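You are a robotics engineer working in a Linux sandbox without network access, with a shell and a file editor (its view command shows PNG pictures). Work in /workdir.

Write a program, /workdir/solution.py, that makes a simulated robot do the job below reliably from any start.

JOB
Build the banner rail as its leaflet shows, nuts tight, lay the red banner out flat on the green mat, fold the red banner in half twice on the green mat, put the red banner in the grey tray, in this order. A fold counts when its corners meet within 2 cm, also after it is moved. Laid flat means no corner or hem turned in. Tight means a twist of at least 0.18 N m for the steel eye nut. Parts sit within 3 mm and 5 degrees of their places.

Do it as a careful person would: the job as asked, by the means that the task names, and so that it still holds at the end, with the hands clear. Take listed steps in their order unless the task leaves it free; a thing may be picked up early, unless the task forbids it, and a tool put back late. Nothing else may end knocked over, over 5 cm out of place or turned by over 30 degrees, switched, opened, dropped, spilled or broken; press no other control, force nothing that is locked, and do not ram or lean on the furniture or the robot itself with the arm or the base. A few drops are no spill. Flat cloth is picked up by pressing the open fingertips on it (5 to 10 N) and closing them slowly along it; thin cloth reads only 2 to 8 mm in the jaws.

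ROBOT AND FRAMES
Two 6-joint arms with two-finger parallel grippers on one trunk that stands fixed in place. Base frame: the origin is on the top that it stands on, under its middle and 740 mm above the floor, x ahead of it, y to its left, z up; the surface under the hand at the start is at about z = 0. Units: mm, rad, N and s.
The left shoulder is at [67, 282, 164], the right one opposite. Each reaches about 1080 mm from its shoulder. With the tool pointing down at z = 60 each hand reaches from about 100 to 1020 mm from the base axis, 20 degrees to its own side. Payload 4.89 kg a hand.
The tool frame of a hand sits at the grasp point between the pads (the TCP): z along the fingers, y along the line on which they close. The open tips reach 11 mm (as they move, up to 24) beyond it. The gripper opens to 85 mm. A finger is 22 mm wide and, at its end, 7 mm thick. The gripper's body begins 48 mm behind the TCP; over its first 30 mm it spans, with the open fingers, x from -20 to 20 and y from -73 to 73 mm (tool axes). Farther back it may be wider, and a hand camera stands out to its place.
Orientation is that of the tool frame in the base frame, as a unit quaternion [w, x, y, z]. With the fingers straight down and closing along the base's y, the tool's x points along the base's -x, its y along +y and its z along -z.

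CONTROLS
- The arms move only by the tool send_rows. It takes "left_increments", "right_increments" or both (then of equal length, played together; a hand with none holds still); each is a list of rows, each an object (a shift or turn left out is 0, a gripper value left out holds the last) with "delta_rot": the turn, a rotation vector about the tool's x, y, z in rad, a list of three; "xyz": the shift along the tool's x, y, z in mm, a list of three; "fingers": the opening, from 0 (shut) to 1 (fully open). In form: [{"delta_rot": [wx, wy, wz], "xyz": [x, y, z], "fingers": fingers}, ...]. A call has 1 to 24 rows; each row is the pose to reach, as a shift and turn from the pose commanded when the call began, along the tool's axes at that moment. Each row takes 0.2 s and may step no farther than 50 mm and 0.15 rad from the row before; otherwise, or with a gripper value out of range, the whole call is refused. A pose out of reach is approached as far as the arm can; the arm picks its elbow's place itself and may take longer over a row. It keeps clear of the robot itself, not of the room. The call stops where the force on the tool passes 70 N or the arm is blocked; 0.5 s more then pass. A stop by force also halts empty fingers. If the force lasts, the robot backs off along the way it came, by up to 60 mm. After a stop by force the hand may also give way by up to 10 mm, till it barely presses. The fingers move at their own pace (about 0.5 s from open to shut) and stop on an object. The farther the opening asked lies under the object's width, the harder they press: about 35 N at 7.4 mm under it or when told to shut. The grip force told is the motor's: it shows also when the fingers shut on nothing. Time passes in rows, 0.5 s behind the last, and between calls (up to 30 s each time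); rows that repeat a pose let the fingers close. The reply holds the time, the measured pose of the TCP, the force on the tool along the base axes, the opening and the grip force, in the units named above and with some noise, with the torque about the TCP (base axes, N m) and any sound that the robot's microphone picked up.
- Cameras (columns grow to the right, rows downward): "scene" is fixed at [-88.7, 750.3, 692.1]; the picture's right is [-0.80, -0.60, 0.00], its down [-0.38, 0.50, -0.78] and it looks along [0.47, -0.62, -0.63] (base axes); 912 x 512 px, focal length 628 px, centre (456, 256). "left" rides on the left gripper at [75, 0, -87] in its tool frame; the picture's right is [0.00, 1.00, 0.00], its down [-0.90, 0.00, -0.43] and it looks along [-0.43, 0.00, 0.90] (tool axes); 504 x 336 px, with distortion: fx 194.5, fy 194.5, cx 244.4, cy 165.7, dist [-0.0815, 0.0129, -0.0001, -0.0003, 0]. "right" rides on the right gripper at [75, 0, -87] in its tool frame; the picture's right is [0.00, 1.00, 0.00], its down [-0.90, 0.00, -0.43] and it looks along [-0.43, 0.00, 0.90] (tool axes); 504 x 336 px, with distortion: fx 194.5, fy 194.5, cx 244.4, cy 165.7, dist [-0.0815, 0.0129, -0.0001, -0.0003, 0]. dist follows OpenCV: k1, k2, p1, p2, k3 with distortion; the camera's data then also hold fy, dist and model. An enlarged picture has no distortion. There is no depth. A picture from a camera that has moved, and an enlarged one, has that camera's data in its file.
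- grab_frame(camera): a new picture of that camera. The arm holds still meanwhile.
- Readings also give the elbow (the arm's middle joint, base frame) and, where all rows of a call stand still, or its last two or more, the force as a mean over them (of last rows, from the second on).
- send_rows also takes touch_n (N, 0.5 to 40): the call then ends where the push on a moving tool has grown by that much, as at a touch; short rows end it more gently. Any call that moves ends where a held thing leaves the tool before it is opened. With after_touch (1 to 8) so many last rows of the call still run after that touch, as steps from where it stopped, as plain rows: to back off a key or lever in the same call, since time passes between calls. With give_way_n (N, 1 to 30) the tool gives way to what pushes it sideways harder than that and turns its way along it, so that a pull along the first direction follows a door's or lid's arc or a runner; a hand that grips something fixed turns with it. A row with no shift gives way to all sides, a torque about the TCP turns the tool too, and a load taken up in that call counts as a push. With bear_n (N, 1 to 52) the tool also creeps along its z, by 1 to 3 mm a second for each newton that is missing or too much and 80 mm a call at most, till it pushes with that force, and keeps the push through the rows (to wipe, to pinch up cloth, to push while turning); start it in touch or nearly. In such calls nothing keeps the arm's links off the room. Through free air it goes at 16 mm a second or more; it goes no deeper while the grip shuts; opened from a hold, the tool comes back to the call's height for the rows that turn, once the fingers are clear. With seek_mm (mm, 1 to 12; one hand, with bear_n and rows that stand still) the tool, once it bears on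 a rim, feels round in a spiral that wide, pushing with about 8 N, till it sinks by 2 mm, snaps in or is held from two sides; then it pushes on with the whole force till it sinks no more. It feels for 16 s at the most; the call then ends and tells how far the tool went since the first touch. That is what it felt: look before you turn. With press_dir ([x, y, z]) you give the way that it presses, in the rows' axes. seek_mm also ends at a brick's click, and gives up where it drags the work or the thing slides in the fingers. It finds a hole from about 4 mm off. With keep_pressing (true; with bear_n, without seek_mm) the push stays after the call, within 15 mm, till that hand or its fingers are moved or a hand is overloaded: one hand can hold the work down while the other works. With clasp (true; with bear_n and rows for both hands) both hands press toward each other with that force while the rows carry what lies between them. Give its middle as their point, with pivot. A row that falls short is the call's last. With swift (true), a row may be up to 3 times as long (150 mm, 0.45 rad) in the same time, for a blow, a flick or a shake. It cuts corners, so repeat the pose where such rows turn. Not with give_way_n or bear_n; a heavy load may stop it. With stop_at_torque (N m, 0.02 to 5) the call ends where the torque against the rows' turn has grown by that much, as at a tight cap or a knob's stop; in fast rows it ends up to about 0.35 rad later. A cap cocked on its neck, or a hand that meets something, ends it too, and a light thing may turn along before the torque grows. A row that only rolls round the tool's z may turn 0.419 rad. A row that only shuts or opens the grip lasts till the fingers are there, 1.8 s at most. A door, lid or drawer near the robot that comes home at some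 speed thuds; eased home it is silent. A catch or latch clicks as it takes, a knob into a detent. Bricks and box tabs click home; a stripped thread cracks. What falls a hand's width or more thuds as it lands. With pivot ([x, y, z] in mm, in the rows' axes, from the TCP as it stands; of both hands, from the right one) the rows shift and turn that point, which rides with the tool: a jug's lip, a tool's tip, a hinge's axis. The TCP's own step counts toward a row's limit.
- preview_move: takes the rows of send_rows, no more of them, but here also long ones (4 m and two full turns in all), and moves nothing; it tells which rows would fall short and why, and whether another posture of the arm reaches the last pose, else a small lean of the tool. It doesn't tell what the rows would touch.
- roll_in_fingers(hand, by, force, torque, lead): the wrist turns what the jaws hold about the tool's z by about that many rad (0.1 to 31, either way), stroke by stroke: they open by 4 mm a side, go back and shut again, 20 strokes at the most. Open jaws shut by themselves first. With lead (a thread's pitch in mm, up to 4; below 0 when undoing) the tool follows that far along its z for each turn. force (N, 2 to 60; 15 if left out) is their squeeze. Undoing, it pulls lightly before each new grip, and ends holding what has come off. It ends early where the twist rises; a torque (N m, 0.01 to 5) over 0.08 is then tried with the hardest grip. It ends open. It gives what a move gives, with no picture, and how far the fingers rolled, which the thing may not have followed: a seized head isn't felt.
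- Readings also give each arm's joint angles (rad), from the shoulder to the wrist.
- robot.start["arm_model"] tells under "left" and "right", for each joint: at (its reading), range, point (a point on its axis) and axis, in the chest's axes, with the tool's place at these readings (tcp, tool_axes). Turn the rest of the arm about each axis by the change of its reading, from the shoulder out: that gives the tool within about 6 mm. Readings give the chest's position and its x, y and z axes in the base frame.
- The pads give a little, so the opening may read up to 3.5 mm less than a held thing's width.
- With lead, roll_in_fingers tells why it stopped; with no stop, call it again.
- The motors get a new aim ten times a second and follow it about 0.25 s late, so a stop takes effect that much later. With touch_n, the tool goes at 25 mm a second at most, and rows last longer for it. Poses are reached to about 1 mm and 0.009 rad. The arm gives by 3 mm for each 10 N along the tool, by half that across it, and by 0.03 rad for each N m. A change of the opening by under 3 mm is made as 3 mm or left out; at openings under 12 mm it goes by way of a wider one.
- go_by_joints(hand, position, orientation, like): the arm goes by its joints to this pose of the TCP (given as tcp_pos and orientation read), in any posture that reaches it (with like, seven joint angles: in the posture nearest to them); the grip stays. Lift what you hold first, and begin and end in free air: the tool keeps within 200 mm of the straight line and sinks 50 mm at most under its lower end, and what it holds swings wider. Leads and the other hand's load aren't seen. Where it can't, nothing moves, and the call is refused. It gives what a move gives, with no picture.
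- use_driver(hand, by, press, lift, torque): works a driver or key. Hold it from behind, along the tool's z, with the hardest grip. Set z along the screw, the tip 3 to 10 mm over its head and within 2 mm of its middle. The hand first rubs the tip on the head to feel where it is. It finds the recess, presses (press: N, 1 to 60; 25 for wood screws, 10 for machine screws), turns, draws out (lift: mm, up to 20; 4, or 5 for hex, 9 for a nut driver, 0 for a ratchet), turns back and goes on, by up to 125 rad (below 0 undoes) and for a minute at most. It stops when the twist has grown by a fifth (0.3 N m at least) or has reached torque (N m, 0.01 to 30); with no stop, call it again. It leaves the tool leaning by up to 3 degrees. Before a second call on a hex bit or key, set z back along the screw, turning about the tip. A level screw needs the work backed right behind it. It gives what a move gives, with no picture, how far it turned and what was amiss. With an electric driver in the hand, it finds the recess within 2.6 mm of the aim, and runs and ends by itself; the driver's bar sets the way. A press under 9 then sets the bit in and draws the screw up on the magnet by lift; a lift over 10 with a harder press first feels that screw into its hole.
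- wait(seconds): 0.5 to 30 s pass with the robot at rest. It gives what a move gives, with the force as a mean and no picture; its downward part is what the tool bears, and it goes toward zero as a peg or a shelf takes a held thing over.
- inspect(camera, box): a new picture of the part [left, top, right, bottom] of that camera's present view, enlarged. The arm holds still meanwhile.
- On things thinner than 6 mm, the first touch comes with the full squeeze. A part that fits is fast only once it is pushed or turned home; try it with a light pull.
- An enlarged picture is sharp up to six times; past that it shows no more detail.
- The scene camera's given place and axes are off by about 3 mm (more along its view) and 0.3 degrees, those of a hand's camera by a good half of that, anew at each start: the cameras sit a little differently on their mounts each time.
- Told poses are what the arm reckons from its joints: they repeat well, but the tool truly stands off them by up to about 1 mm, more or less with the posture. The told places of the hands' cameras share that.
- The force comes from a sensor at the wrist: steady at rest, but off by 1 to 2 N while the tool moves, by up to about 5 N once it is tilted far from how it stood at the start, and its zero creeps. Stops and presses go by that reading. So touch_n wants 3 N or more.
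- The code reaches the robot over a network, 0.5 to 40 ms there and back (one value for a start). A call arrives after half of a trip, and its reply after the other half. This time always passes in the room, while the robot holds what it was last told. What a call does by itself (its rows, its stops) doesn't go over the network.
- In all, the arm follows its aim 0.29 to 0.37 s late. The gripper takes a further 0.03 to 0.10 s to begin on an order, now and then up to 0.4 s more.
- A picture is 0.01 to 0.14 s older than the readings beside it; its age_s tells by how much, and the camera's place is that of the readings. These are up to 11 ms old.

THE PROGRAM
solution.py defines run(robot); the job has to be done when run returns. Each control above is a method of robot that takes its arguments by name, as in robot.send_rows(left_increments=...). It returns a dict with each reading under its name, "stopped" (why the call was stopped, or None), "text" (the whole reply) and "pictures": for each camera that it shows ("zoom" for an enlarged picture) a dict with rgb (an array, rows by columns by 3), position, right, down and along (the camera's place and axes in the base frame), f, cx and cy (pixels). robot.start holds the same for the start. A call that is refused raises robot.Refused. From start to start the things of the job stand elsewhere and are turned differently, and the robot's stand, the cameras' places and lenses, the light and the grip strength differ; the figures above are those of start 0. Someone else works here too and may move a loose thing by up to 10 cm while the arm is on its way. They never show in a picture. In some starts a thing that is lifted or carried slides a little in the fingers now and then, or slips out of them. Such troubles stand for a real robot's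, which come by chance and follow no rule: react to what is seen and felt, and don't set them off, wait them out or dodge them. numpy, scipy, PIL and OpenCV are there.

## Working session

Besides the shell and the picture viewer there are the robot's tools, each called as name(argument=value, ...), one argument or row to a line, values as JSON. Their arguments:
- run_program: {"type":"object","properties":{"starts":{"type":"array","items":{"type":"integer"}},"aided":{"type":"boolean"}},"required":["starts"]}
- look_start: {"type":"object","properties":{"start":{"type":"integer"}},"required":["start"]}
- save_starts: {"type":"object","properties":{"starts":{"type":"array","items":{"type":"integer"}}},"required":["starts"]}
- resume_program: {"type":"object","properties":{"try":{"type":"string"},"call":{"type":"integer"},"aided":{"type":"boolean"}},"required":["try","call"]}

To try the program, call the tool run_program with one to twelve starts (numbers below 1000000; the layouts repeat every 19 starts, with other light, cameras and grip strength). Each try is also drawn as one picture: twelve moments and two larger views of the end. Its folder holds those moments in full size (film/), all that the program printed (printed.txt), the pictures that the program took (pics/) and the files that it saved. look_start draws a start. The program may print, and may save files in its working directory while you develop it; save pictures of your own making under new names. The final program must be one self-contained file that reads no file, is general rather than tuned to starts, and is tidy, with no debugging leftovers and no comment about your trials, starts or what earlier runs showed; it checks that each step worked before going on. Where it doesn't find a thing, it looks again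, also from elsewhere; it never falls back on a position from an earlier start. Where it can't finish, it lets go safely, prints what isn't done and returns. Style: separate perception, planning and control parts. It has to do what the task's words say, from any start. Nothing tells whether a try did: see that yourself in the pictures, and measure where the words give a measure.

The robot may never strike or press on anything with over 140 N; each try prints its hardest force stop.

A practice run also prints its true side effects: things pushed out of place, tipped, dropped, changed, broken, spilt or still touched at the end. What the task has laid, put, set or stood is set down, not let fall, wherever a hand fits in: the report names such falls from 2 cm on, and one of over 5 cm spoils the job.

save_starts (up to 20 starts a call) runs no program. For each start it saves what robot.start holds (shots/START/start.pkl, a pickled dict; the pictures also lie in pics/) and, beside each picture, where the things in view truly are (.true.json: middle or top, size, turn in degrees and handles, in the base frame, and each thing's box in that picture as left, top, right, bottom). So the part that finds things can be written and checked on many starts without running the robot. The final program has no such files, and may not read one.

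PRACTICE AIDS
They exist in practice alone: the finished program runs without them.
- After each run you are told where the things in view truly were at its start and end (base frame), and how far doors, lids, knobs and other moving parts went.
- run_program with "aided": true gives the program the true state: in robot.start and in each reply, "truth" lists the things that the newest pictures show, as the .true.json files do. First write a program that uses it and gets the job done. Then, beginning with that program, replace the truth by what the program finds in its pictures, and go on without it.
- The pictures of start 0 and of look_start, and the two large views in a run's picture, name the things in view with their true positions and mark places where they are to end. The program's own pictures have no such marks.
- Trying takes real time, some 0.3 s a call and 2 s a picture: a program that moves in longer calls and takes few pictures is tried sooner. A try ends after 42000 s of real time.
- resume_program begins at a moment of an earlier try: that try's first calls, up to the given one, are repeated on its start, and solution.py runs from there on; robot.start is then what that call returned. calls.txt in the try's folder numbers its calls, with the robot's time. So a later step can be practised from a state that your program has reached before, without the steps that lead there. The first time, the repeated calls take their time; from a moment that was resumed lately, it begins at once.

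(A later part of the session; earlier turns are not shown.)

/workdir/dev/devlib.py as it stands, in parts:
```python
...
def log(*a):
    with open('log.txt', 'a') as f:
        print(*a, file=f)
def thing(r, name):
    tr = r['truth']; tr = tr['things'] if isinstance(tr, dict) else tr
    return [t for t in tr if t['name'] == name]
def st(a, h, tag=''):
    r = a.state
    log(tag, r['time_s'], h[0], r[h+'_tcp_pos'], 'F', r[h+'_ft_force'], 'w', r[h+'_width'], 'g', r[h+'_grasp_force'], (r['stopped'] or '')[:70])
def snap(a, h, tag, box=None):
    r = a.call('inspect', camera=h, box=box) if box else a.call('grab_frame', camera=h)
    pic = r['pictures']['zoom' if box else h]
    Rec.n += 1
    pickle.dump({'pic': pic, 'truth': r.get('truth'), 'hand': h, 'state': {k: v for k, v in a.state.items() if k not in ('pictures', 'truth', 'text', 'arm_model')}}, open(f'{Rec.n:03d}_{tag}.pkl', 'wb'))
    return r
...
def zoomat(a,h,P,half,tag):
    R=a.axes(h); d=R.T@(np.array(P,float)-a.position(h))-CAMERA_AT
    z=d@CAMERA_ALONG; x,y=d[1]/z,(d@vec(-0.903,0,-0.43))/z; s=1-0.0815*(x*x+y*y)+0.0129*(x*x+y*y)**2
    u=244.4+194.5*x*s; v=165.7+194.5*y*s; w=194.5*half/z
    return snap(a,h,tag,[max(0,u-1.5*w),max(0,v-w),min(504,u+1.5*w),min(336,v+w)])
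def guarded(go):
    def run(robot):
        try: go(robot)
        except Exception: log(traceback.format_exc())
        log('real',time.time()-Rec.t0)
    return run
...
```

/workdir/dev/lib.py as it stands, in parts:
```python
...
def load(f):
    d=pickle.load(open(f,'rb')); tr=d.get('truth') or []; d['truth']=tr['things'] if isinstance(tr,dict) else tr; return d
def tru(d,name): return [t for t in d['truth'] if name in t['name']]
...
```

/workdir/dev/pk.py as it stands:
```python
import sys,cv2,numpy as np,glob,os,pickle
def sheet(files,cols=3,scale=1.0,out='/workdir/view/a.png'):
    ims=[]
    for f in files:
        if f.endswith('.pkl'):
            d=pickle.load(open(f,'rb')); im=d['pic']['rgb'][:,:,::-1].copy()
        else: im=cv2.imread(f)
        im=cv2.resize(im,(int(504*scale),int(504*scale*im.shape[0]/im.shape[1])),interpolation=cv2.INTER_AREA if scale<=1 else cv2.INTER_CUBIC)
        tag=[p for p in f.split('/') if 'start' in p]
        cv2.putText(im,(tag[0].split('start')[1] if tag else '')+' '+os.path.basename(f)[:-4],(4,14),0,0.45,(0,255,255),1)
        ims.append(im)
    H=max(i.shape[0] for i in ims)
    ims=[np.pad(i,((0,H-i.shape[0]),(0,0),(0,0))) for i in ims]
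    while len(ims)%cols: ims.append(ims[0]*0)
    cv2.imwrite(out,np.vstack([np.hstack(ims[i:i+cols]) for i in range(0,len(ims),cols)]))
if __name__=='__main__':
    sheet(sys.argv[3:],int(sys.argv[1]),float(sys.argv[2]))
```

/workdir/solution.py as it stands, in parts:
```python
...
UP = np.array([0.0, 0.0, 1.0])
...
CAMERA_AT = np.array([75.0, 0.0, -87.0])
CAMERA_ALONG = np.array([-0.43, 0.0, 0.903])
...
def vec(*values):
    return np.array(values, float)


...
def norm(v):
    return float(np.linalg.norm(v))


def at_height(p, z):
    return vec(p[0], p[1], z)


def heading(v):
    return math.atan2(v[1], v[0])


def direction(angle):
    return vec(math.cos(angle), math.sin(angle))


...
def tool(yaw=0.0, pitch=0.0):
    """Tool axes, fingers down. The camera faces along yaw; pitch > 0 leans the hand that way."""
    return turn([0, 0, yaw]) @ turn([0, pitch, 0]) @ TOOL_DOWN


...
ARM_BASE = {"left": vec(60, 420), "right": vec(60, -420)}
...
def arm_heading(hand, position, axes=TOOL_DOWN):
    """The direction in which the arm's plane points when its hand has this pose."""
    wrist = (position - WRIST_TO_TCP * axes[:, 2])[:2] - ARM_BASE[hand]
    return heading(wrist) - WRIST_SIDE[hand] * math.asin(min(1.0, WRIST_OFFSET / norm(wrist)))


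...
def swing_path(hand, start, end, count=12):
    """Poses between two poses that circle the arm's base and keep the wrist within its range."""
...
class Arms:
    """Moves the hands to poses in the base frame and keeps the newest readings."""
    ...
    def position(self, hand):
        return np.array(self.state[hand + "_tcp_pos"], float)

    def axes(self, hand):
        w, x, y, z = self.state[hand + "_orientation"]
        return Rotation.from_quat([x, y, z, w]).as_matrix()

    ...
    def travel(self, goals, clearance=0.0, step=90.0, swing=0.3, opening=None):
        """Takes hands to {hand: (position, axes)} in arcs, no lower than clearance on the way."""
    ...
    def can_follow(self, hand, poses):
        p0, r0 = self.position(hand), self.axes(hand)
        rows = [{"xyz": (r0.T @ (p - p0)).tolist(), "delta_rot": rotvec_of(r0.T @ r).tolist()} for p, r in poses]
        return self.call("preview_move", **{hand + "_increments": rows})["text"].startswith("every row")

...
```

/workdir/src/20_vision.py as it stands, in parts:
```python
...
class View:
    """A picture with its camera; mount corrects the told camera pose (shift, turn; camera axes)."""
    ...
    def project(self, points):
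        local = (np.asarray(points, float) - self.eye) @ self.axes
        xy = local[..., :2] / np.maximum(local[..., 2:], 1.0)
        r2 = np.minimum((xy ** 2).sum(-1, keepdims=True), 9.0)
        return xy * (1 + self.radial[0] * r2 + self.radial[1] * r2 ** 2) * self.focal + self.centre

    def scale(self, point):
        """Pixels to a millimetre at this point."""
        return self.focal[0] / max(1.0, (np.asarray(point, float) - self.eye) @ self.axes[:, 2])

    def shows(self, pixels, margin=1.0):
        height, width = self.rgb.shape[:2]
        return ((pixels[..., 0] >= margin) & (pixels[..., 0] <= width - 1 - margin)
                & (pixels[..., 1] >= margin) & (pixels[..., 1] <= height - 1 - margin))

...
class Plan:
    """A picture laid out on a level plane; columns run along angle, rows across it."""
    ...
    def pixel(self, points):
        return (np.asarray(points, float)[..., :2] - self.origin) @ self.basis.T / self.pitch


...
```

View /workdir/view/a.png

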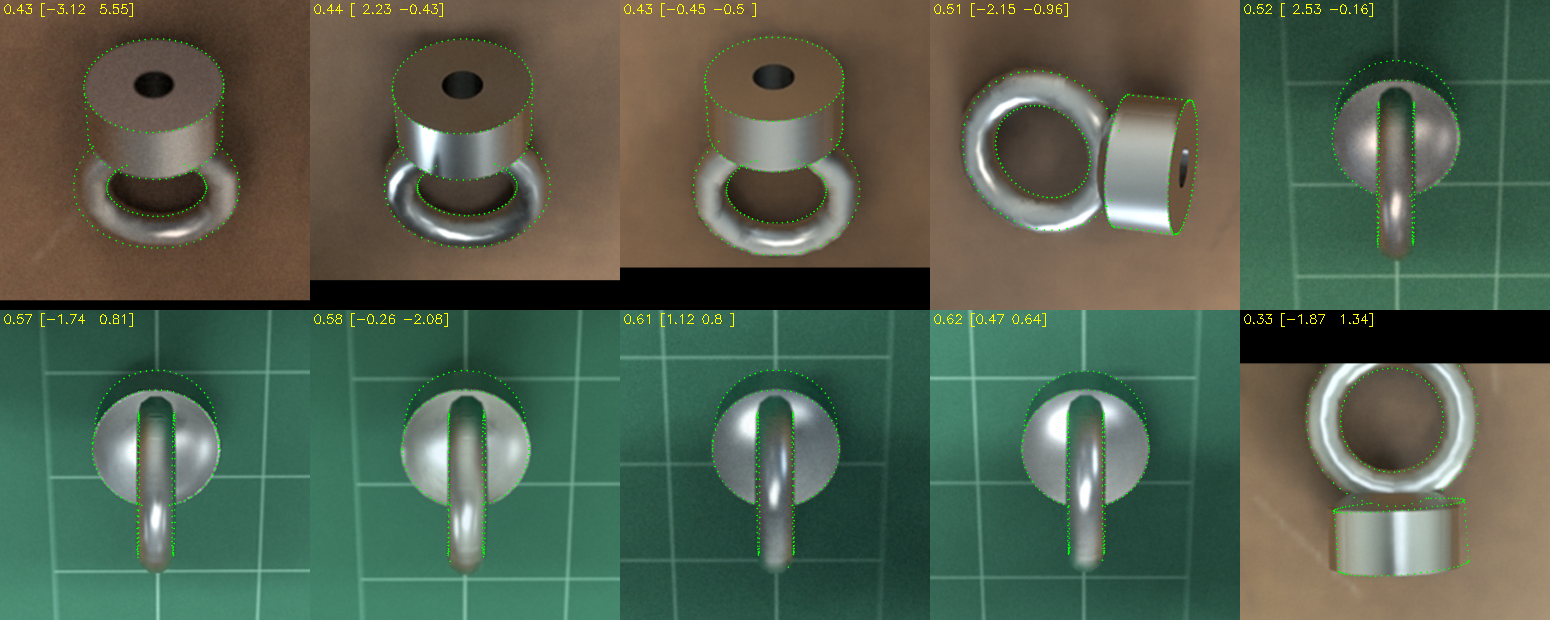

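```bash
cd /workdir && sed -i 's/^NUT_RADIUS, NUT_BASE_HEIGHT, NUT_HEIGHT = .*/NUT_RADIUS, NUT_BASE_HEIGHT = 11.0, 10.2/; s/^EYE_HEIGHT, EYE_RADIUS, EYE_WIRE = .*/EYE_HEIGHT, EYE_RADIUS, EYE_WIRE = 24.4, 11.4, 2.9/' src/22_shapes.py && cat > dev/e9.py <<'E'
PARK=(at_height(ARM_BASE['left']+480*direction(2.25),350),tool(2.25))
def tile(a,h,x0,x1,y0,y1,tag):
    R=a.axes(h); P=np.array([[x,y,0] for x in (x0,x1) for y in (y0,y1)],float); d=(P-a.position(h))@R-CAMERA_AT
    z=d@CAMERA_ALONG; x,y=d[:,1]/z,(d@vec(-0.903,0,-0.43))/z; s=1-0.0815*(x*x+y*y)+0.0129*(x*x+y*y)**2
    u=np.clip(244.4+194.5*x*s,0,504); v=np.clip(165.7+194.5*y*s,0,336)
    return snap(a,h,tag,[u.min(),v.min(),u.max(),v.max()])
def go(robot):
    a=Arms(robot); h='right'
    a.travel({'left':PARK,'right':(vec(365,0,440),tool(0))},340); st(a,'left','park'); st(a,h,'over'); log(a.state['left_elbow'])
    r=snap(a,h,'over'); r=tile(a,h,140,600,-400,100,'overmat'); tile(a,h,140,600,100,550,'overkit'); tile(a,h,140,600,-800,-300,'overtray')
    M=np.array(thing(r,'green mat')[0]['top'])
    a.travel({h:(vec(450,170,360),tool(0))},340); st(a,h,'B')
    snap(a,h,'B'); tile(a,h,280,480,150,560,'B1'); tile(a,h,460,660,150,560,'B2')
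    a.travel({h:(vec(230,170,360),tool(math.pi,-0.15))},340); st(a,h,'A')
    snap(a,h,'A'); tile(a,h,110,310,150,560,'A1'); tile(a,h,-70,130,120,500,'A2')
    P=M+vec(-40,215,0); y0=arm_heading(h,P)
    for yaw,up,out in ((-2.3,80,0),(-0.75,45,0),(0.8,80,0),(2.35,45,0),(2.35,170,60),(-0.75,170,60)):
        a.travel({h:(P+UP*up+at_height(direction(y0+yaw),0)*out,tool(y0+yaw))},100 if yaw==-2.3 else 0); st(a,h,'cal'); zoomat(a,h,P,30,'cal')
    a.travel({h:(vec(280,250,150),tool(1.0))},150)
    for f in sorted(__import__('glob').glob('0*_[AB][12].pkl')):
        d=pickle.load(open(f,'rb'))
        for t in thing(d,'white nylon spacer')+thing(d,'steel eye nut'):
            p=at_height(t['centre'],26); out=heading(p[:2]-ARM_BASE['left']); dl=norm(p[:2]-ARM_BASE['left'])
            if dl<175:
                res=[]
                for lean in (0,0.2,0.35,0.5,0.65):
                    row=''
                    for dy,sg in ((0,1),(0,-1),(0.7,1),(-0.7,1),(0.7,-1),(-0.7,-1)):
                        R=tool(out+dy+(math.pi if sg<0 else 0),sg*lean); q=p-UP*24+R[:,2]*-24
                        path=swing_path(h,(a.position(h),a.axes(h)),(q-R[:,2]*80,R),8)+[(q,R)]
                        row+='+' if a.can_follow(h,path) else '-'
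                    res.append(row)
                log('near',t['centre'],round(dl),res)
run=guarded(go)
E
cat src/*.py dev/devlib.py dev/e9.py > solution.py
```

```text
(no output)
```

run_program(
  starts=[2,5,6,7,8,10,12,13,14,16],
  aided=true,
)

```text
start 2: the program ran to its end; ended at 25 s after 26 calls; force stops 0; side effects: none; picture: runs/012_start2/film.png
truly, at the start (base frame, mm): black clamp strip middle [368.0, 299.0, 5.0], turned -2.0 degrees; white nylon spacer middle [593.0, 460.0, 5.0], turned 127.0 degrees; white nylon spacer middle [242.0, 399.0, 5.0], turned -10.0 degrees; steel eye nut middle [485.0, 400.0, 8.0], turned 90.0 degrees; steel eye nut middle [328.0, 450.0, 8.0], turned 117.0 degrees; red banner middle [361.0, -112.0, 27.0], its own corners [[287.0, -202.0, 4.0], [369.0, -169.0, 4.0], [480.0, -174.0, 7.0], [373.0, -75.0, 52.0]], 21% lying open; green mat top [372.0, -100.0, 3.0], turned -90.0 degrees; grey tray top [452.0, -519.0, 4.0], turned -91.0 degrees; banner rail leaflet middle [644.0, 200.0, 133.0], turned -90.0 degrees; banner rail middle [372.0, 235.0, 29.0], turned 0.0 degrees
truly, at the end (base frame, mm): black clamp strip middle [368.0, 299.0, 5.0], turned -2.0 degrees; white nylon spacer middle [593.0, 460.0, 5.0], turned 127.0 degrees; white nylon spacer middle [242.0, 399.0, 5.0], turned -10.0 degrees; steel eye nut middle [485.0, 400.0, 8.0], turned 90.0 degrees; steel eye nut middle [328.0, 450.0, 8.0], turned 117.0 degrees; red banner middle [361.0, -112.0, 27.0], its own corners [[287.0, -202.0, 4.0], [369.0, -169.0, 4.0], [480.0, -174.0, 7.0], [373.0, -75.0, 52.0]], 21% lying open; green mat top [372.0, -100.0, 3.0], turned -90.0 degrees; banner rail middle [372.0, 235.0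, 29.0], turned 0.0 degrees; banner rail leaflet middle [644.0, 200.0, 133.0], turned -90.0 degrees

start 5: the program ran to its end; ended at 29 s after 146 calls; force stops 0; side effects: none; picture: runs/012_start5/film.png
truly, at the start (base frame, mm): black clamp strip middle [384.0, 306.0, 5.0], turned 0.0 degrees; white nylon spacer middle [284.0, 445.0, 5.0], turned 137.0 degrees; white nylon spacer middle [442.0, 401.0, 5.0], turned 87.0 degrees; steel eye nut middle [171.0, 362.0, 8.0], turned -104.0 degrees; steel eye nut middle [281.0, 382.0, 8.0], turned -63.0 degrees; red banner middle [353.0, -125.0, 26.0], its own corners [[233.0, -179.0, 4.0], [344.0, -186.0, 4.0], [462.0, -229.0, 18.0], [304.0, -120.0, 53.0]], 21% lying open; green mat top [372.0, -100.0, 3.0], turned -90.0 degrees; grey tray top [332.0, -533.0, 4.0], turned -93.0 degrees; banner rail leaflet middle [648.0, 210.0, 133.0], turned -90.0 degrees; banner rail middle [372.0, 235.0, 29.0], turned 0.0 degrees
truly, at the end (base frame, mm): black clamp strip middle [384.0, 306.0, 5.0], turned 0.0 degrees; white nylon spacer middle [284.0, 445.0, 5.0], turned 137.0 degrees; white nylon spacer middle [442.0, 401.0, 5.0], turned 87.0 degrees; steel eye nut middle [171.0, 362.0, 8.0], turned -104.0 degrees; steel eye nut middle [281.0, 382.0, 8.0], turned -63.0 degrees; red banner middle [353.0, -125.0, 26.0], its own corners [[233.0, -179.0, 4.0], [344.0, -186.0, 4.0], [462.0, -229.0, 18.0], [304.0, -120.0, 53.0]], 21% lying open; green mat top [372.0, -100.0, 3.0], turned -90.0 degrees; grey tray top [332.0, -533.0, 4.0], turned -93.0 degrees; banner rail middle [372.0, 235.0, 29.0], turned 0.0 degrees; banner rail leaflet middle [648.0, 210.0, 133.0], turned -90.0 degrees

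start 6: the program ran to its end; ended at 29 s after 146 calls; force stops 0; side effects: none; picture: runs/012_start6/film.png
truly, at the start (base frame, mm): black clamp strip middle [307.0, 479.0, 5.0], turned 5.0 degrees; white nylon spacer middle [198.0, 357.0, 5.0], turned -131.0 degrees; white nylon spacer middle [392.0, 359.0, 5.0], turned -49.0 degrees; steel eye nut middle [495.0, 335.0, 8.0], turned 146.0 degrees; steel eye nut middle [453.0, 406.0, 8.0], turned 52.0 degrees; red banner middle [347.0, -101.0, 27.0], its own corners [[226.0, -152.0, 4.0], [336.0, -159.0, 4.0], [480.0, -197.0, 12.0], [363.0, -36.0, 52.0]], 23% lying open; green mat top [372.0, -50.0, 3.0], turned -90.0 degrees
truly, at the end (base frame, mm): black clamp strip middle [307.0, 479.0, 5.0], turned 5.0 degrees; white nylon spacer middle [198.0, 357.0, 5.0], turned -131.0 degrees; white nylon spacer middle [392.0, 359.0, 5.0], turned -49.0 degrees; steel eye nut middle [495.0, 335.0, 8.0], turned 146.0 degrees; steel eye nut middle [453.0, 406.0, 8.0], turned 52.0 degrees; red banner middle [347.0, -101.0, 27.0], its own corners [[226.0, -152.0, 4.0], [336.0, -159.0, 4.0], [480.0, -197.0, 12.0], [363.0, -36.0, 52.0]], 23% lying open; green mat top [372.0, -50.0, 3.0], turned -90.0 degrees; banner rail middle [372.0, 285.0, 29.0], turned 0.0 degrees; banner rail leaflet middle [644.0, 250.0, 133.0], turned -90.0 degrees

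start 7: the program ran to its end; ended at 23 s after 26 calls; force stops 0; side effects: none; picture: runs/012_start7/film.png
truly, at the start (base frame, mm): black clamp strip middle [291.0, 327.0, 5.0], turned -10.0 degrees; white nylon spacer middle [506.0, 321.0, 5.0], turned -42.0 degrees; white nylon spacer middle [386.0, 446.0, 5.0], turned -62.0 degrees; steel eye nut middle [317.0, 457.0, 8.0], turned -10.0 degrees; steel eye nut middle [453.0, 474.0, 8.0], turned 43.0 degrees; red banner middle [330.0, -58.0, 24.0], its own corners [[265.0, -158.0, 4.0], [351.0, -159.0, 4.0], [498.0, -65.0, 10.0], [323.0, 27.0, 30.0]], 23% lying open; green mat top [372.0, -100.0, 3.0], turned -90.0 degrees; grey tray top [389.0, -511.0, 4.0], turned -88.0 degrees; banner rail leaflet middle [644.0, 200.0, 133.0], turned -90.0 degrees; banner rail middle [372.0, 235.0, 29.0], turned 0.0 degrees
truly, at the end (base frame, mm): black clamp strip middle [291.0, 327.0, 5.0], turned -10.0 degrees; white nylon spacer middle [506.0, 321.0, 5.0], turned -42.0 degrees; white nylon spacer middle [386.0, 446.0, 5.0], turned -62.0 degrees; steel eye nut middle [317.0, 457.0, 8.0], turned -10.0 degrees; steel eye nut middle [453.0, 474.0, 8.0], turned 43.0 degrees; red banner middle [330.0, -58.0, 24.0], its own corners [[265.0, -158.0, 4.0], [351.0, -159.0, 4.0], [498.0, -65.0, 10.0], [323.0, 27.0, 30.0]], 23% lying open; grey tray top [389.0, -511.0, 4.0], turned -88.0 degrees; banner rail middle [372.0, 235.0, 29.0], turned 0.0 degrees; banner rail leaflet middle [644.0, 200.0, 133.0], turned -90.0 degrees

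start 8: the program ran to its end; ended at 27 s after 146 calls; force stops 0; side effects: none; picture: runs/012_start8/film.png
truly, at the start (base frame, mm): black clamp strip middle [250.0, 261.0, 5.0], turned 8.0 degrees; white nylon spacer middle [67.0, 291.0, 5.0], turned 27.0 degrees; white nylon spacer middle [261.0, 424.0, 5.0], turned 77.0 degrees; steel eye nut middle [275.0, 364.0, 8.0], turned -162.0 degrees; steel eye nut middle [355.0, 340.0, 8.0], turned 119.0 degrees; red banner middle [389.0, -202.0, 25.0], its own corners [[265.0, -253.0, 4.0], [371.0, -257.0, 4.0], [490.0, -324.0, 4.0], [447.0, -146.0, 5.0]], 25% lying open; green mat top [322.0, -150.0, 3.0], turned -90.0 degrees; grey tray top [380.0, -557.0, 4.0], turned -87.0 degrees; banner rail leaflet middle [594.0, 150.0, 133.0], turned -90.0 degrees
truly, at the end (base frame, mm): black clamp strip middle [250.0, 261.0, 5.0], turned 8.0 degrees; white nylon spacer middle [67.0, 291.0, 5.0], turned 27.0 degrees; white nylon spacer middle [261.0, 424.0, 5.0], turned 77.0 degrees; steel eye nut middle [275.0, 364.0, 8.0], turned -162.0 degrees; steel eye nut middle [355.0, 340.0, 8.0], turned 119.0 degrees; red banner middle [389.0, -202.0, 25.0], its own corners [[265.0, -253.0, 4.0], [371.0, -257.0, 4.0], [490.0, -324.0, 4.0], [447.0, -146.0, 5.0]], 25% lying open; green mat top [322.0, -150.0, 3.0], turned -90.0 degrees; banner rail middle [322.0, 185.0, 29.0], turned 0.0 degrees; banner rail leaflet middle [594.0, 150.0, 133.0], turned -90.0 degrees

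start 10: the program ran to its end; ended at 27 s after 146 calls; force stops 0; side effects: none; picture: runs/012_start10/film.png
truly, at the start (base frame, mm): black clamp strip middle [373.0, 311.0, 5.0], turned -3.0 degrees; white nylon spacer middle [296.0, 388.0, 5.0], turned -124.0 degrees; white nylon spacer middle [523.0, 387.0, 5.0], turned 88.0 degrees; steel eye nut middle [79.0, 264.0, 8.0], turned -94.0 degrees; steel eye nut middle [383.0, 373.0, 8.0], turned -99.0 degrees; red banner middle [320.0, -47.0, 24.0], its own corners [[256.0, -169.0, 4.0], [353.0, -109.0, 8.0], [435.0, -65.0, 4.0], [280.0, 10.0, 51.0]], 22% lying open; green mat top [372.0, -100.0, 3.0], turned -90.0 degrees; grey tray top [331.0, -548.0, 4.0], turned -96.0 degrees; banner rail leaflet middle [646.0, 218.0, 133.0], turned -89.0 degrees; banner rail middle [372.0, 235.0, 29.0], turned 0.0 degrees
truly, at the end (base frame, mm): black clamp strip middle [373.0, 311.0, 5.0], turned -3.0 degrees; white nylon spacer middle [296.0, 388.0, 5.0], turned -124.0 degrees; white nylon spacer middle [523.0, 387.0, 5.0], turned 88.0 degrees; steel eye nut middle [79.0, 264.0, 8.0], turned -94.0 degrees; steel eye nut middle [383.0, 373.0, 8.0], turned -99.0 degrees; red banner middle [320.0, -47.0, 24.0], its own corners [[256.0, -169.0, 4.0], [353.0, -109.0, 8.0], [435.0, -65.0, 4.0], [280.0, 10.0, 51.0]], 22% lying open; green mat top [372.0, -100.0, 3.0], turned -90.0 degrees; banner rail middle [372.0, 235.0, 29.0], turned 0.0 degrees; banner rail leaflet middle [646.0, 218.0, 133.0], turned -89.0 degrees

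start 12: the program ran to its end; ended at 27 s after 146 calls; force stops 0; side effects: none; picture: runs/012_start12/film.png
truly, at the start (base frame, mm): black clamp strip middle [364.0, 271.0, 5.0], turned -1.0 degrees; white nylon spacer middle [446.0, 372.0, 5.0], turned 63.0 degrees; white nylon spacer middle [176.0, 391.0, 5.0], turned -85.0 degrees; steel eye nut middle [37.0, 172.0, 8.0], turned -7.0 degrees; steel eye nut middle [375.0, 348.0, 8.0], turned 125.0 degrees; red banner middle [367.0, -94.0, 25.0], its own corners [[288.0, -198.0, 4.0], [391.0, -157.0, 4.0], [525.0, -120.0, 6.0], [369.0, -22.0, 29.0]], 23% lying open; green mat top [372.0, -150.0, 3.0], turned -90.0 degrees; grey tray top [401.0, -581.0, 4.0], turned -84.0 degrees; banner rail leaflet middle [644.0, 150.0, 133.0], turned -90.0 degrees; banner rail middle [372.0, 185.0, 29.0], turned 0.0 degrees
truly, at the end (base frame, mm): black clamp strip middle [364.0, 271.0, 5.0], turned -1.0 degrees; white nylon spacer middle [446.0, 372.0, 5.0], turned 63.0 degrees; white nylon spacer middle [176.0, 391.0, 5.0], turned -85.0 degrees; steel eye nut middle [37.0, 172.0, 8.0], turned -7.0 degrees; steel eye nut middle [375.0, 348.0, 8.0], turned 125.0 degrees; red banner middle [367.0, -94.0, 25.0], its own corners [[288.0, -198.0, 4.0], [391.0, -157.0, 4.0], [525.0, -120.0, 6.0], [369.0, -22.0, 29.0]], 23% lying open; green mat top [372.0, -150.0, 3.0], turned -90.0 degrees; grey tray top [401.0, -581.0, 4.0], turned -84.0 degrees; banner rail middle [372.0, 185.0, 29.0], turned 0.0 degrees; banner rail leaflet middle [644.0, 150.0, 133.0], turned -90.0 degrees

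start 13: the program ran to its end; ended at 29 s after 146 calls; force stops 0; side effects: none; picture: runs/012_start13/film.png
truly, at the start (base frame, mm): black clamp strip middle [297.0, 254.0, 5.0], turned 179.0 degrees; white nylon spacer middle [365.0, 319.0, 5.0], turned 155.0 degrees; white nylon spacer middle [40.0, 226.0, 5.0], turned -77.0 degrees; steel eye nut middle [259.0, 411.0, 8.0], turned 128.0 degrees; steel eye nut middle [90.0, 282.0, 8.0], turned 79.0 degrees; red banner middle [314.0, -169.0, 24.0], its own corners [[216.0, -249.0, 4.0], [309.0, -219.0, 4.0], [466.0, -239.0, 4.0], [333.0, -106.0, 39.0]], 24% lying open; green mat top [322.0, -150.0, 3.0], turned -90.0 degrees; grey tray top [319.0, -582.0, 4.0], turned -82.0 degrees; banner rail leaflet middle [594.0, 150.0, 133.0], turned -90.0 degrees; banner rail middle [322.0, 185.0, 29.0], turned 0.0 degrees
truly, at the end (base frame, mm): black clamp strip middle [297.0, 254.0, 5.0], turned 179.0 degrees; white nylon spacer middle [365.0, 319.0, 5.0], turned 155.0 degrees; white nylon spacer middle [40.0, 226.0, 5.0], turned -77.0 degrees; steel eye nut middle [259.0, 411.0, 8.0], turned 128.0 degrees; steel eye nut middle [90.0, 282.0, 8.0], turned 79.0 degrees; red banner middle [314.0, -169.0, 24.0], its own corners [[216.0, -249.0, 4.0], [309.0, -219.0, 4.0], [466.0, -239.0, 4.0], [333.0, -106.0, 39.0]], 24% lying open; green mat top [322.0, -150.0, 3.0], turned -90.0 degrees; grey tray top [319.0, -582.0, 4.0], turned -82.0 degrees; banner rail middle [322.0, 185.0, 29.0], turned 0.0 degrees; banner rail leaflet middle [594.0, 150.0, 133.0], turned -90.0 degrees

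start 14: the program ran to its end; ended at 24 s after 146 calls; force stops 0; side effects: none; picture: runs/012_start14/film.png
truly, at the start (base frame, mm): black clamp strip middle [323.0, 244.0, 5.0], turned -1.0 degrees; white nylon spacer middle [51.0, 286.0, 5.0], turned 14.0 degrees; white nylon spacer middle [378.0, 402.0, 5.0], turned -44.0 degrees; steel eye nut middle [282.0, 403.0, 8.0], turned 101.0 degrees; steel eye nut middle [423.0, 355.0, 8.0], turned 171.0 degrees; red banner middle [326.0, -177.0, 23.0], its own corners [[211.0, -254.0, 4.0], [317.0, -257.0, 4.0], [479.0, -253.0, 4.0], [343.0, -102.0, 4.0]], 31% lying open; green mat top [322.0, -150.0, 3.0], turned -90.0 degrees; grey tray top [358.0, -594.0, 4.0], turned -96.0 degrees; banner rail leaflet middle [594.0, 150.0, 133.0], turned -90.0 degrees; banner rail middle [322.0, 185.0, 29.0], turned 0.0 degrees
truly, at the end (base frame, mm): black clamp strip middle [323.0, 244.0, 5.0], turned -1.0 degrees; white nylon spacer middle [51.0, 286.0, 5.0], turned 14.0 degrees; white nylon spacer middle [378.0, 402.0, 5.0], turned -44.0 degrees; steel eye nut middle [282.0, 403.0, 8.0], turned 101.0 degrees; steel eye nut middle [423.0, 355.0, 8.0], turned 171.0 degrees; red banner middle [326.0, -177.0, 23.0], its own corners [[211.0, -254.0, 4.0], [317.0, -257.0, 4.0], [479.0, -253.0, 4.0], [343.0, -102.0, 4.0]], 31% lying open; grey tray top [358.0, -594.0, 4.0], turned -96.0 degrees; banner rail middle [322.0, 185.0, 29.0], turned 0.0 degrees; banner rail leaflet middle [594.0, 150.0, 133.0], turned -90.0 degrees

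start 16: the program ran to its end; ended at 24 s after 26 calls; force stops 0; side effects: none; picture: runs/012_start16/film.png
truly, at the start (base frame, mm): black clamp strip middle [372.0, 307.0, 5.0], turned 0.0 degrees; white nylon spacer middle [538.0, 456.0, 5.0], turned -4.0 degrees; steel eye nut middle [387.0, 450.0, 8.0], turned 37.0 degrees; steel eye nut middle [263.0, 356.0, 8.0], turned 108.0 degrees; red banner middle [349.0, -110.0, 24.0], its own corners [[230.0, -148.0, 4.0], [325.0, -173.0, 4.0], [469.0, -217.0, 4.0], [399.0, -54.0, 20.0]], 23% lying open; green mat top [372.0, -100.0, 3.0], turned -90.0 degrees; grey tray top [461.0, -539.0, 4.0], turned -93.0 degrees; banner rail leaflet middle [644.0, 200.0, 133.0], turned -90.0 degrees; banner rail middle [372.0, 235.0, 29.0], turned 0.0 degrees
truly, at the end (base frame, mm): black clamp strip middle [372.0, 307.0, 5.0], turned 0.0 degrees; white nylon spacer middle [173.0, 244.0, 5.0], turned -60.0 degrees; white nylon spacer middle [538.0, 456.0, 5.0], turned -4.0 degrees; steel eye nut middle [387.0, 450.0, 8.0], turned 37.0 degrees; steel eye nut middle [263.0, 356.0, 8.0], turned 108.0 degrees; red banner middle [349.0, -110.0, 24.0], its own corners [[230.0, -148.0, 4.0], [325.0, -173.0, 4.0], [469.0, -217.0, 4.0], [399.0, -54.0, 20.0]], 23% lying open; green mat top [372.0, -100.0, 3.0], turned -90.0 degrees; grey tray top [461.0, -539.0, 4.0], turned -93.0 degrees; banner rail middle [372.0, 235.0, 29.0], turned 0.0 degrees; banner rail leaflet middle [644.0, 200.0, 133.0], turned -90.0 degrees
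```

```bash
cd /workdir; grep -h near runs/012_*/log.txt | uniq; grep -v near runs/012_start13/log.txt | cut -c1-120; grep -h -E "^(A|B|over) " runs/012_*/log.txt | cut -c1-45 | sort | awk '{print $1,$4,$5,$6}' | tr '\n' ';' ; python dev/pk.py 4 0.8 runs/012_start13/0{01,03,04,05,06,07,08,09,10,11,12,15}*.pkl
```

```text
near [79.0, 264.0, 8.0] 157 ['-+++++', '++++++', '++++++', '+++-+-', '+++-+-']
near [176.0, 391.0, 5.0] 120 ['------', '-+----', '-+----', '++----', '++-+-+']
near [90.0, 282.0, 8.0] 141 ['-+----', '-++-++', '+++-++', '+++-+-', '+++-+-']
near [51.0, 286.0, 5.0] 134 ['-+----', '-+----', '++++++', '--+-+-', '--+-+-']
near [171.0, 362.0, 8.0] 125 ['------', '-+----', '-++-+-', '++++++', '++++++']
near [198.0, 357.0, 5.0] 152 ['-++-++', '-+++++', '++++++', '++++++', '++++++']
near [67.0, 291.0, 5.0] 129 ['------', '-+----', '+++-+-', '+++-+-', '+++-+-']
park 3.9 l [-242.3, 792.4, 349.6] F [0.4, 0.1, 0.0] w 85.1 g 0.1 
over 3.9 r [364.4, -0.3, 440.2] F [0.1, -0.3, 0.0] w 85.1 g 0.1 
[88.9, 408.2, 587.8]
B 5.6 r [450.7, 170.4, 360.0] F [-0.2, 0.2, -0.1] w 85.1 g 0.1 
A 8.8 r [230.2, 168.3, 360.2] F [0.2, 0.3, -0.6] w 85.1 g 0.0 
cal 13.0 r [282.7, 65.0, 84.0] F [-0.1, 0.1, 0.0] w 85.1 g 0.0 
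cal 15.0 r [281.8, 65.4, 47.1] F [-0.4, 0.6, 0.0] w 85.1 g 0.1 
cal 16.9 r [282.2, 64.7, 84.0] F [-0.1, -0.4, -0.5] w 85.1 g 0.0 
cal 18.9 r [282.1, 65.2, 47.5] F [-0.1, 0.4, 0.3] w 85.1 g 0.1 
cal 20.2 r [222.0, 58.2, 173.2] F [-0.9, -0.1, -0.4] w 85.1 g 0.0 
cal 23.4 r [342.0, 73.1, 172.8] F [-0.4, -0.5, -0.6] w 85.1 g 0.1 
real 123.32919359207153
A [230.4, 170.5, 360.4];A [230.2, 170.0, 360.5];A [230.1, 169.9, 360.4];A [229.6, 169.6, 360.4];A [229.8, 169.3, 359.7];A [229.9, 170.2, 360.1];A [229.8, 170.0, 360.1];A [230.2, 168.3, 360.2];A [230.1, 170.2, 360.8];A [230.5, 171.4, 359.4];B [450.0, 169.9, 359.4];B [450.0, 169.9, 360.1];B [449.9, 170.2, 359.3];B [449.5, 170.4, 360.1];B [450.4, 170.5, 359.5];B [450.9, 169.3, 359.7];B [450.3, 170.0, 360.0];B [450.3, 170.8, 359.8];B [450.7, 170.4, 360.0];B [449.9, 168.8, 360.5];over [364.7, -0.2, 440.1];over [364.8, 0.3, 439.9];over [364.4, 0.1, 440.6];over [365.1, -0.0, 439.8];over [365.2, 0.4, 439.4];over [364.7, -0.4, 440.0];over [364.8, 0.2, 439.9];over [365.0, 0.2, 439.7];over [365.1, -0.2, 440.3];over [364.4, -0.3, 440.2];
```

View /workdir/view/a.png

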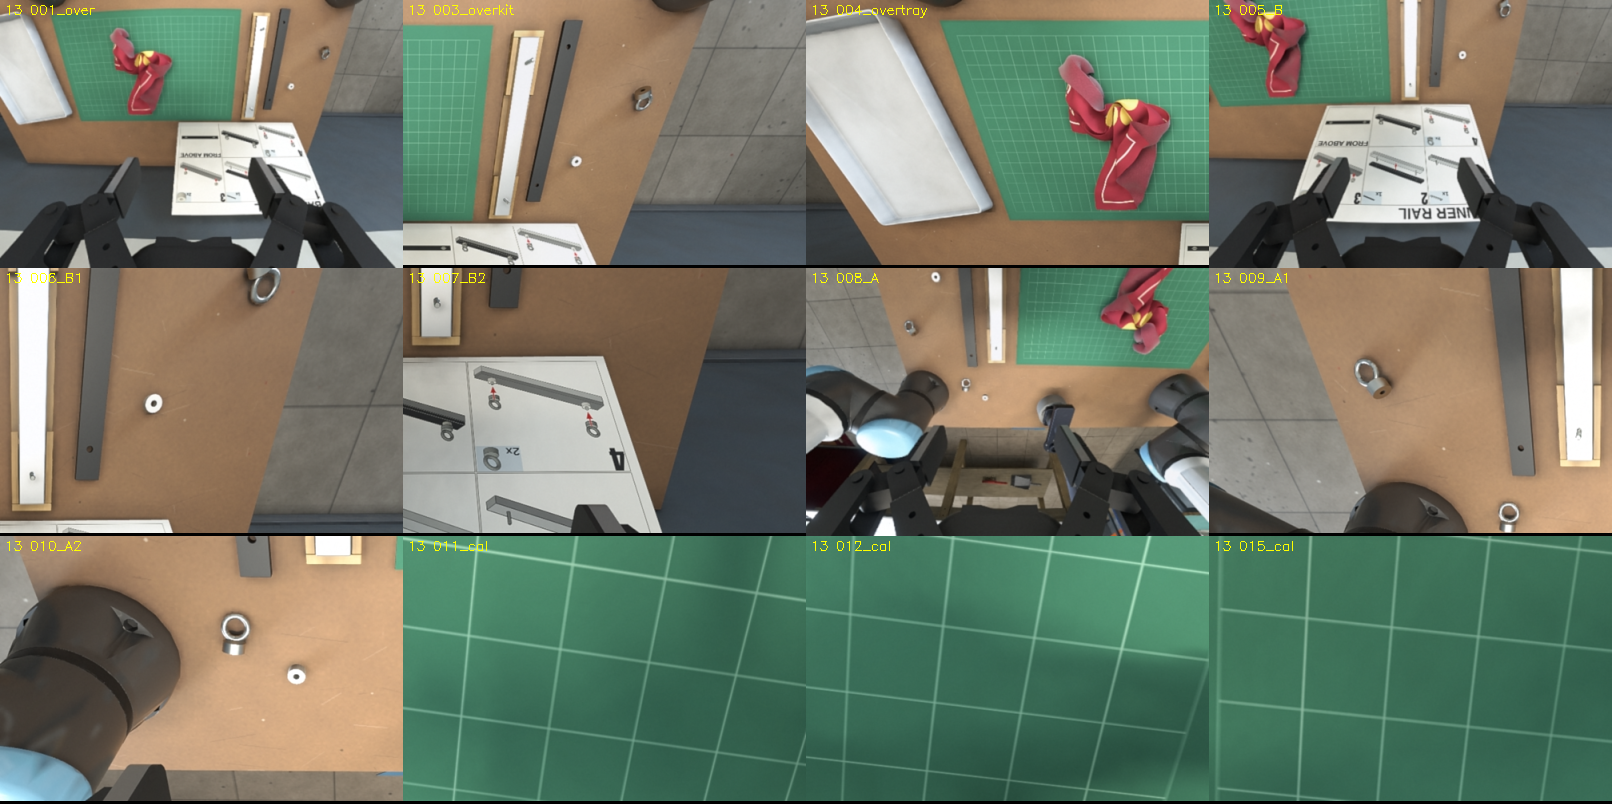

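```bash
cd /workdir && cat >> src/20_vision.py <<'E'


def peak(scores):
    """The column and row of the highest score, to a fraction of a pixel."""
    row, column = np.unravel_index(scores[1:-1, 1:-1].argmax(), np.array(scores.shape) - 2)
    place = []
    for first, (a, b, c) in ((column, scores[row + 1, column:column + 3]), (row, scores[row:row + 3, column + 1])):
        place.append(first + 1 + np.clip((a - c) / (2 * min(a - 2 * b + c, -1e-9)), -1, 1))
    return np.array(place)


def calibrate_mount(pictures, spot):
    """The camera mount error that makes pictures of one patterned spot agree, and their disagreement."""
    def pattern(view, half):
        grey = np.log(Plan(view, spot, half, spot[2], 0.2).rgb.astype(np.float32).sum(2) + 30)
        return cv2.GaussianBlur(grey, (0, 0), 1.5) - cv2.GaussianBlur(grey, (0, 0), 6)

    def misfit(values):
        mount, point = values[:6], at_height(values[6:], spot[2])
        views = [View(picture, mount) for picture in pictures]
        errors = [(view.project(point) - pixel) / view.scale(point) / 0.15 for view, pixel in zip(views, pixels)]
        return np.r_[np.ravel(errors), mount[:3] / 2.0, mount[3:] / 0.003]

    told = [View(picture) for picture in pictures]
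    template, pixels = pattern(told[0], 15), []
    for view in told:
        shift = peak(cv2.matchTemplate(pattern(view, 24), template, cv2.TM_CCOEFF_NORMED)) * 0.2 - 9
        pixels.append(view.project(spot + at_height(shift, 0)))
    found = optimize.least_squares(misfit, np.r_[np.zeros(6), spot[:2]], x_scale=[1, 1, 1, 0.003, 0.003, 0.003, 1, 1])
    return found.x[:6], 0.15 * np.abs(found.fun[:-6]).max()
E
cd dev && cat > t3.py <<'E'
from lib import *
for R in sorted(glob.glob('/workdir/runs/012_*')):
    ds=[load(f) for f in sorted(glob.glob(R+'/*cal.pkl'))]
    P=np.array(tru(load(R+'/001_over.pkl'),'mat')[0]['top'])+vec(-40,215,0)
    m,e=calibrate_mount([d['pic'] for d in ds],P); m2,e2=calibrate_mount([ds[i]['pic'] for i in (0,2,1,4)],P)
    def err(m2):
        out=[]
        for k in range(6):
            v,w=View(ds[k]['pic'],m),View(ds[k]['pic'],m2); out.append(norm(v.project(P)-w.project(P))/v.scale(P))
        return np.array(out)
    print(R[-7:],m[:3],m[3:]*1000,round(e,2),err(m2),err(m*0).max().round(1))
E
python t3.py
```

```text
start10 [1.9  0.75 0.69] [-0.73  0.19 -0.41] 0.12 [0.04 0.08 0.04 0.08 0.12 0.12] 2.3
start12 [-1.34  0.42  1.2 ] [-0.85 -0.23  1.46] 0.15 [0.05 0.05 0.05 0.05 0.19 0.18] 1.7
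start13 [ 0.53 -1.68  1.25] [-0.05  0.04 -0.93] 0.13 [0.01 0.08 0.01 0.08 0.25 0.26] 1.9
start14 [-0.71 -0.89 -2.92] [ 2.11 -0.23  2.37] 0.21 [0.01 0.04 0.02 0.04 0.11 0.1 ] 2.7
start16 [-0.05  0.26  3.59] [-1.79  0.04 -0.31] 0.21 [0.03 0.12 0.03 0.11 0.4  0.4 ] 2.2
_start2 [ 0.92  0.53 -3.53] [2.12 0.45 0.15] 0.19 [0.08 0.13 0.09 0.13 0.17 0.17] 1.8
_start5 [-0.3  -0.54 -2.11] [ 1.54 -1.41  0.45] 0.35 [0.05 0.2  0.05 0.2  0.54 0.54] 1.9
_start6 [-1.77  0.31  0.71] [ 0.07 -0.63  1.32] 0.22 [0.1  0.15 0.11 0.16 0.2  0.19] 1.9
_start7 [-0.54  1.49  1.46] [-1.13 -0.05  2.04] 0.23 [0.05 0.07 0.05 0.07 0.35 0.35] 2.4
_start8 [-0.34 -0.17 -3.15] [ 1.81 -1.95  2.23] 0.36 [0.12 0.23 0.13 0.24 0.25 0.25] 2.1
```

```bash
cd /workdir/dev && cat > t4.py <<'E'
from lib import *
def col(v,P,r=2):
    p=v.project(P); x,y=int(p[0]+.5),int(p[1]+.5)
    if not v.shows(p,3): return np.zeros(3)+np.nan
    c=np.median(v.rgb[y-r:y+r+1,x-r:x+r+1].reshape(-1,3),0)+4; return np.array([np.log(c[0]/c[1]),np.log(c[2]/c[1]),np.log(c.mean())])
for R in sorted(glob.glob('/workdir/runs/012_*')):
    d=load(R+'/003_overkit.pkl'); v=View(d['pic']); rail=np.array([t for t in d['truth'] if t['name']=='banner rail'][0]['centre']); s=np.array(tru(d,'strip')[0]['centre'])
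    T=col(v,at_height(rail-(0,40,0),0))
    d2=load(R+'/004_overtray.pkl'); v2=View(d2['pic']); tray=np.array(tru(d2,'tray')[0]['top'])
    print(R[-2:],'T',T,'rail',col(v,at_height(rail,24))-T,'strip',col(v,at_height(s,9))-T,'mat',col(v,at_height(rail-(0,65,0),3))-T,'wood',col(v,at_height(rail-(100,19,0),15),0)-T,'tray',col(v2,tray)-T)
E
python t4.py
```

```text
Traceback (most recent call last):
  File "/workdir/dev/t4.py", line 7, in <module>
    d=load(R+'/003_overkit.pkl'); v=View(d['pic']); rail=np.array([t for t in d['truth'] if t['name']=='banner rail'][0]['centre']); s=np.array(tru(d,'strip')[0]['centre'])
                                                                  ~~~~~~~~~~~~~~~~~~~~~~~~~~~~~~~~~~~~~~~~~~~~~~~~~~~^^^
IndexError: list index out of range
```

```bash
cd /workdir/dev && cat >> lib.py <<'E'
def alltruth(R):
    T={}
    for f in sorted(glob.glob(R+'/*.pkl')):
        for t in load(f)['truth']: T[(t['name'],tuple(t.get('centre',t.get('top'))))]=t
    return {'truth':list(T.values())}
def rail_of(d): return np.array([t for t in d['truth'] if t['name']=='banner rail'][0]['centre'])
E
sed -i "s/rail=np.array(\[t for t in d\['truth'\] if t\['name'\]=='banner rail'\]\[0\]\['centre'\]); s=np.array(tru(d,/A=alltruth(R); rail=rail_of(A); s=np.array(tru(A,/; s/tray=np.array(tru(d2,'tray')\[0\]\['top'\])/tray=np.array((tru(A,'tray') or [{'top':[400,-500,4]}])[0]['top'])/" t4.py; python t4.py
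```

```text
10 T [ 0.17 -0.17  4.89] rail [-0.21  0.2   0.56] strip [-0.24  0.24 -0.47] mat [-0.77  0.03 -0.07] wood [-0.06 -0.01  0.36] tray [-0.22  0.22  0.48]
12 T [ 0.17 -0.22  4.79] rail [-0.23  0.24  0.66] strip [-0.25  0.23 -0.38] mat [-0.81  0.01 -0.07] wood [-0.08 -0.02  0.35] tray [-0.24  0.23  0.55]
13 T [ 0.22 -0.26  4.87] rail [-0.22  0.27  0.63] strip [-0.24  0.25 -0.37] mat [-0.76  0.02 -0.1 ] wood [-0.06 -0.01  0.31] tray [-0.22  0.24  0.54]
14 T [ 0.26 -0.23  4.73] rail [-0.25  0.23  0.67] strip [-0.25  0.25 -0.47] mat [-0.8   0.01 -0.1 ] wood [-0.09 -0.    0.35] tray [-0.26  0.26  0.62]
16 T [ 0.19 -0.13  4.66] rail [-0.25  0.22  0.58] strip [-0.27  0.23 -0.45] mat [-0.81  0.   -0.09] wood [-0.08 -0.03  0.41] tray [-0.25  0.23  0.67]
t2 T [ 0.23 -0.22  4.81] rail [-0.23  0.23  0.6 ] strip [-0.24  0.22 -0.38] mat [-0.8   0.02 -0.09] wood [-0.09  0.02  0.41] tray [-0.24  0.23  0.58]
t5 T [ 0.21 -0.2   4.78] rail [-0.26  0.23  0.59] strip [-0.28  0.24 -0.48] mat [-0.82  0.   -0.1 ] wood [-0.08 -0.03  0.41] tray [-0.26  0.23  0.6 ]
t6 T [ 0.18 -0.2   4.55] rail [-0.24  0.23  0.72] strip [-0.25  0.27 -0.28] mat [-0.82  0.02 -0.05] wood [-0.04 -0.06  0.25] tray [-0.24  0.25  0.71]
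t7 T [ 0.24 -0.28  4.73] rail [-0.25  0.24  0.56] strip [-0.26  0.26 -0.39] mat [-0.8   0.01 -0.11] wood [-0.07 -0.04  0.4 ] tray [-0.25  0.25  0.61]
t8 T [ 0.23 -0.27  4.84] rail [-0.19  0.24  0.62] strip [-0.24  0.24 -0.38] mat [-0.75  0.01 -0.11] wood [-0.08  0.01  0.35] tray [-0.22  0.24  0.47]
```

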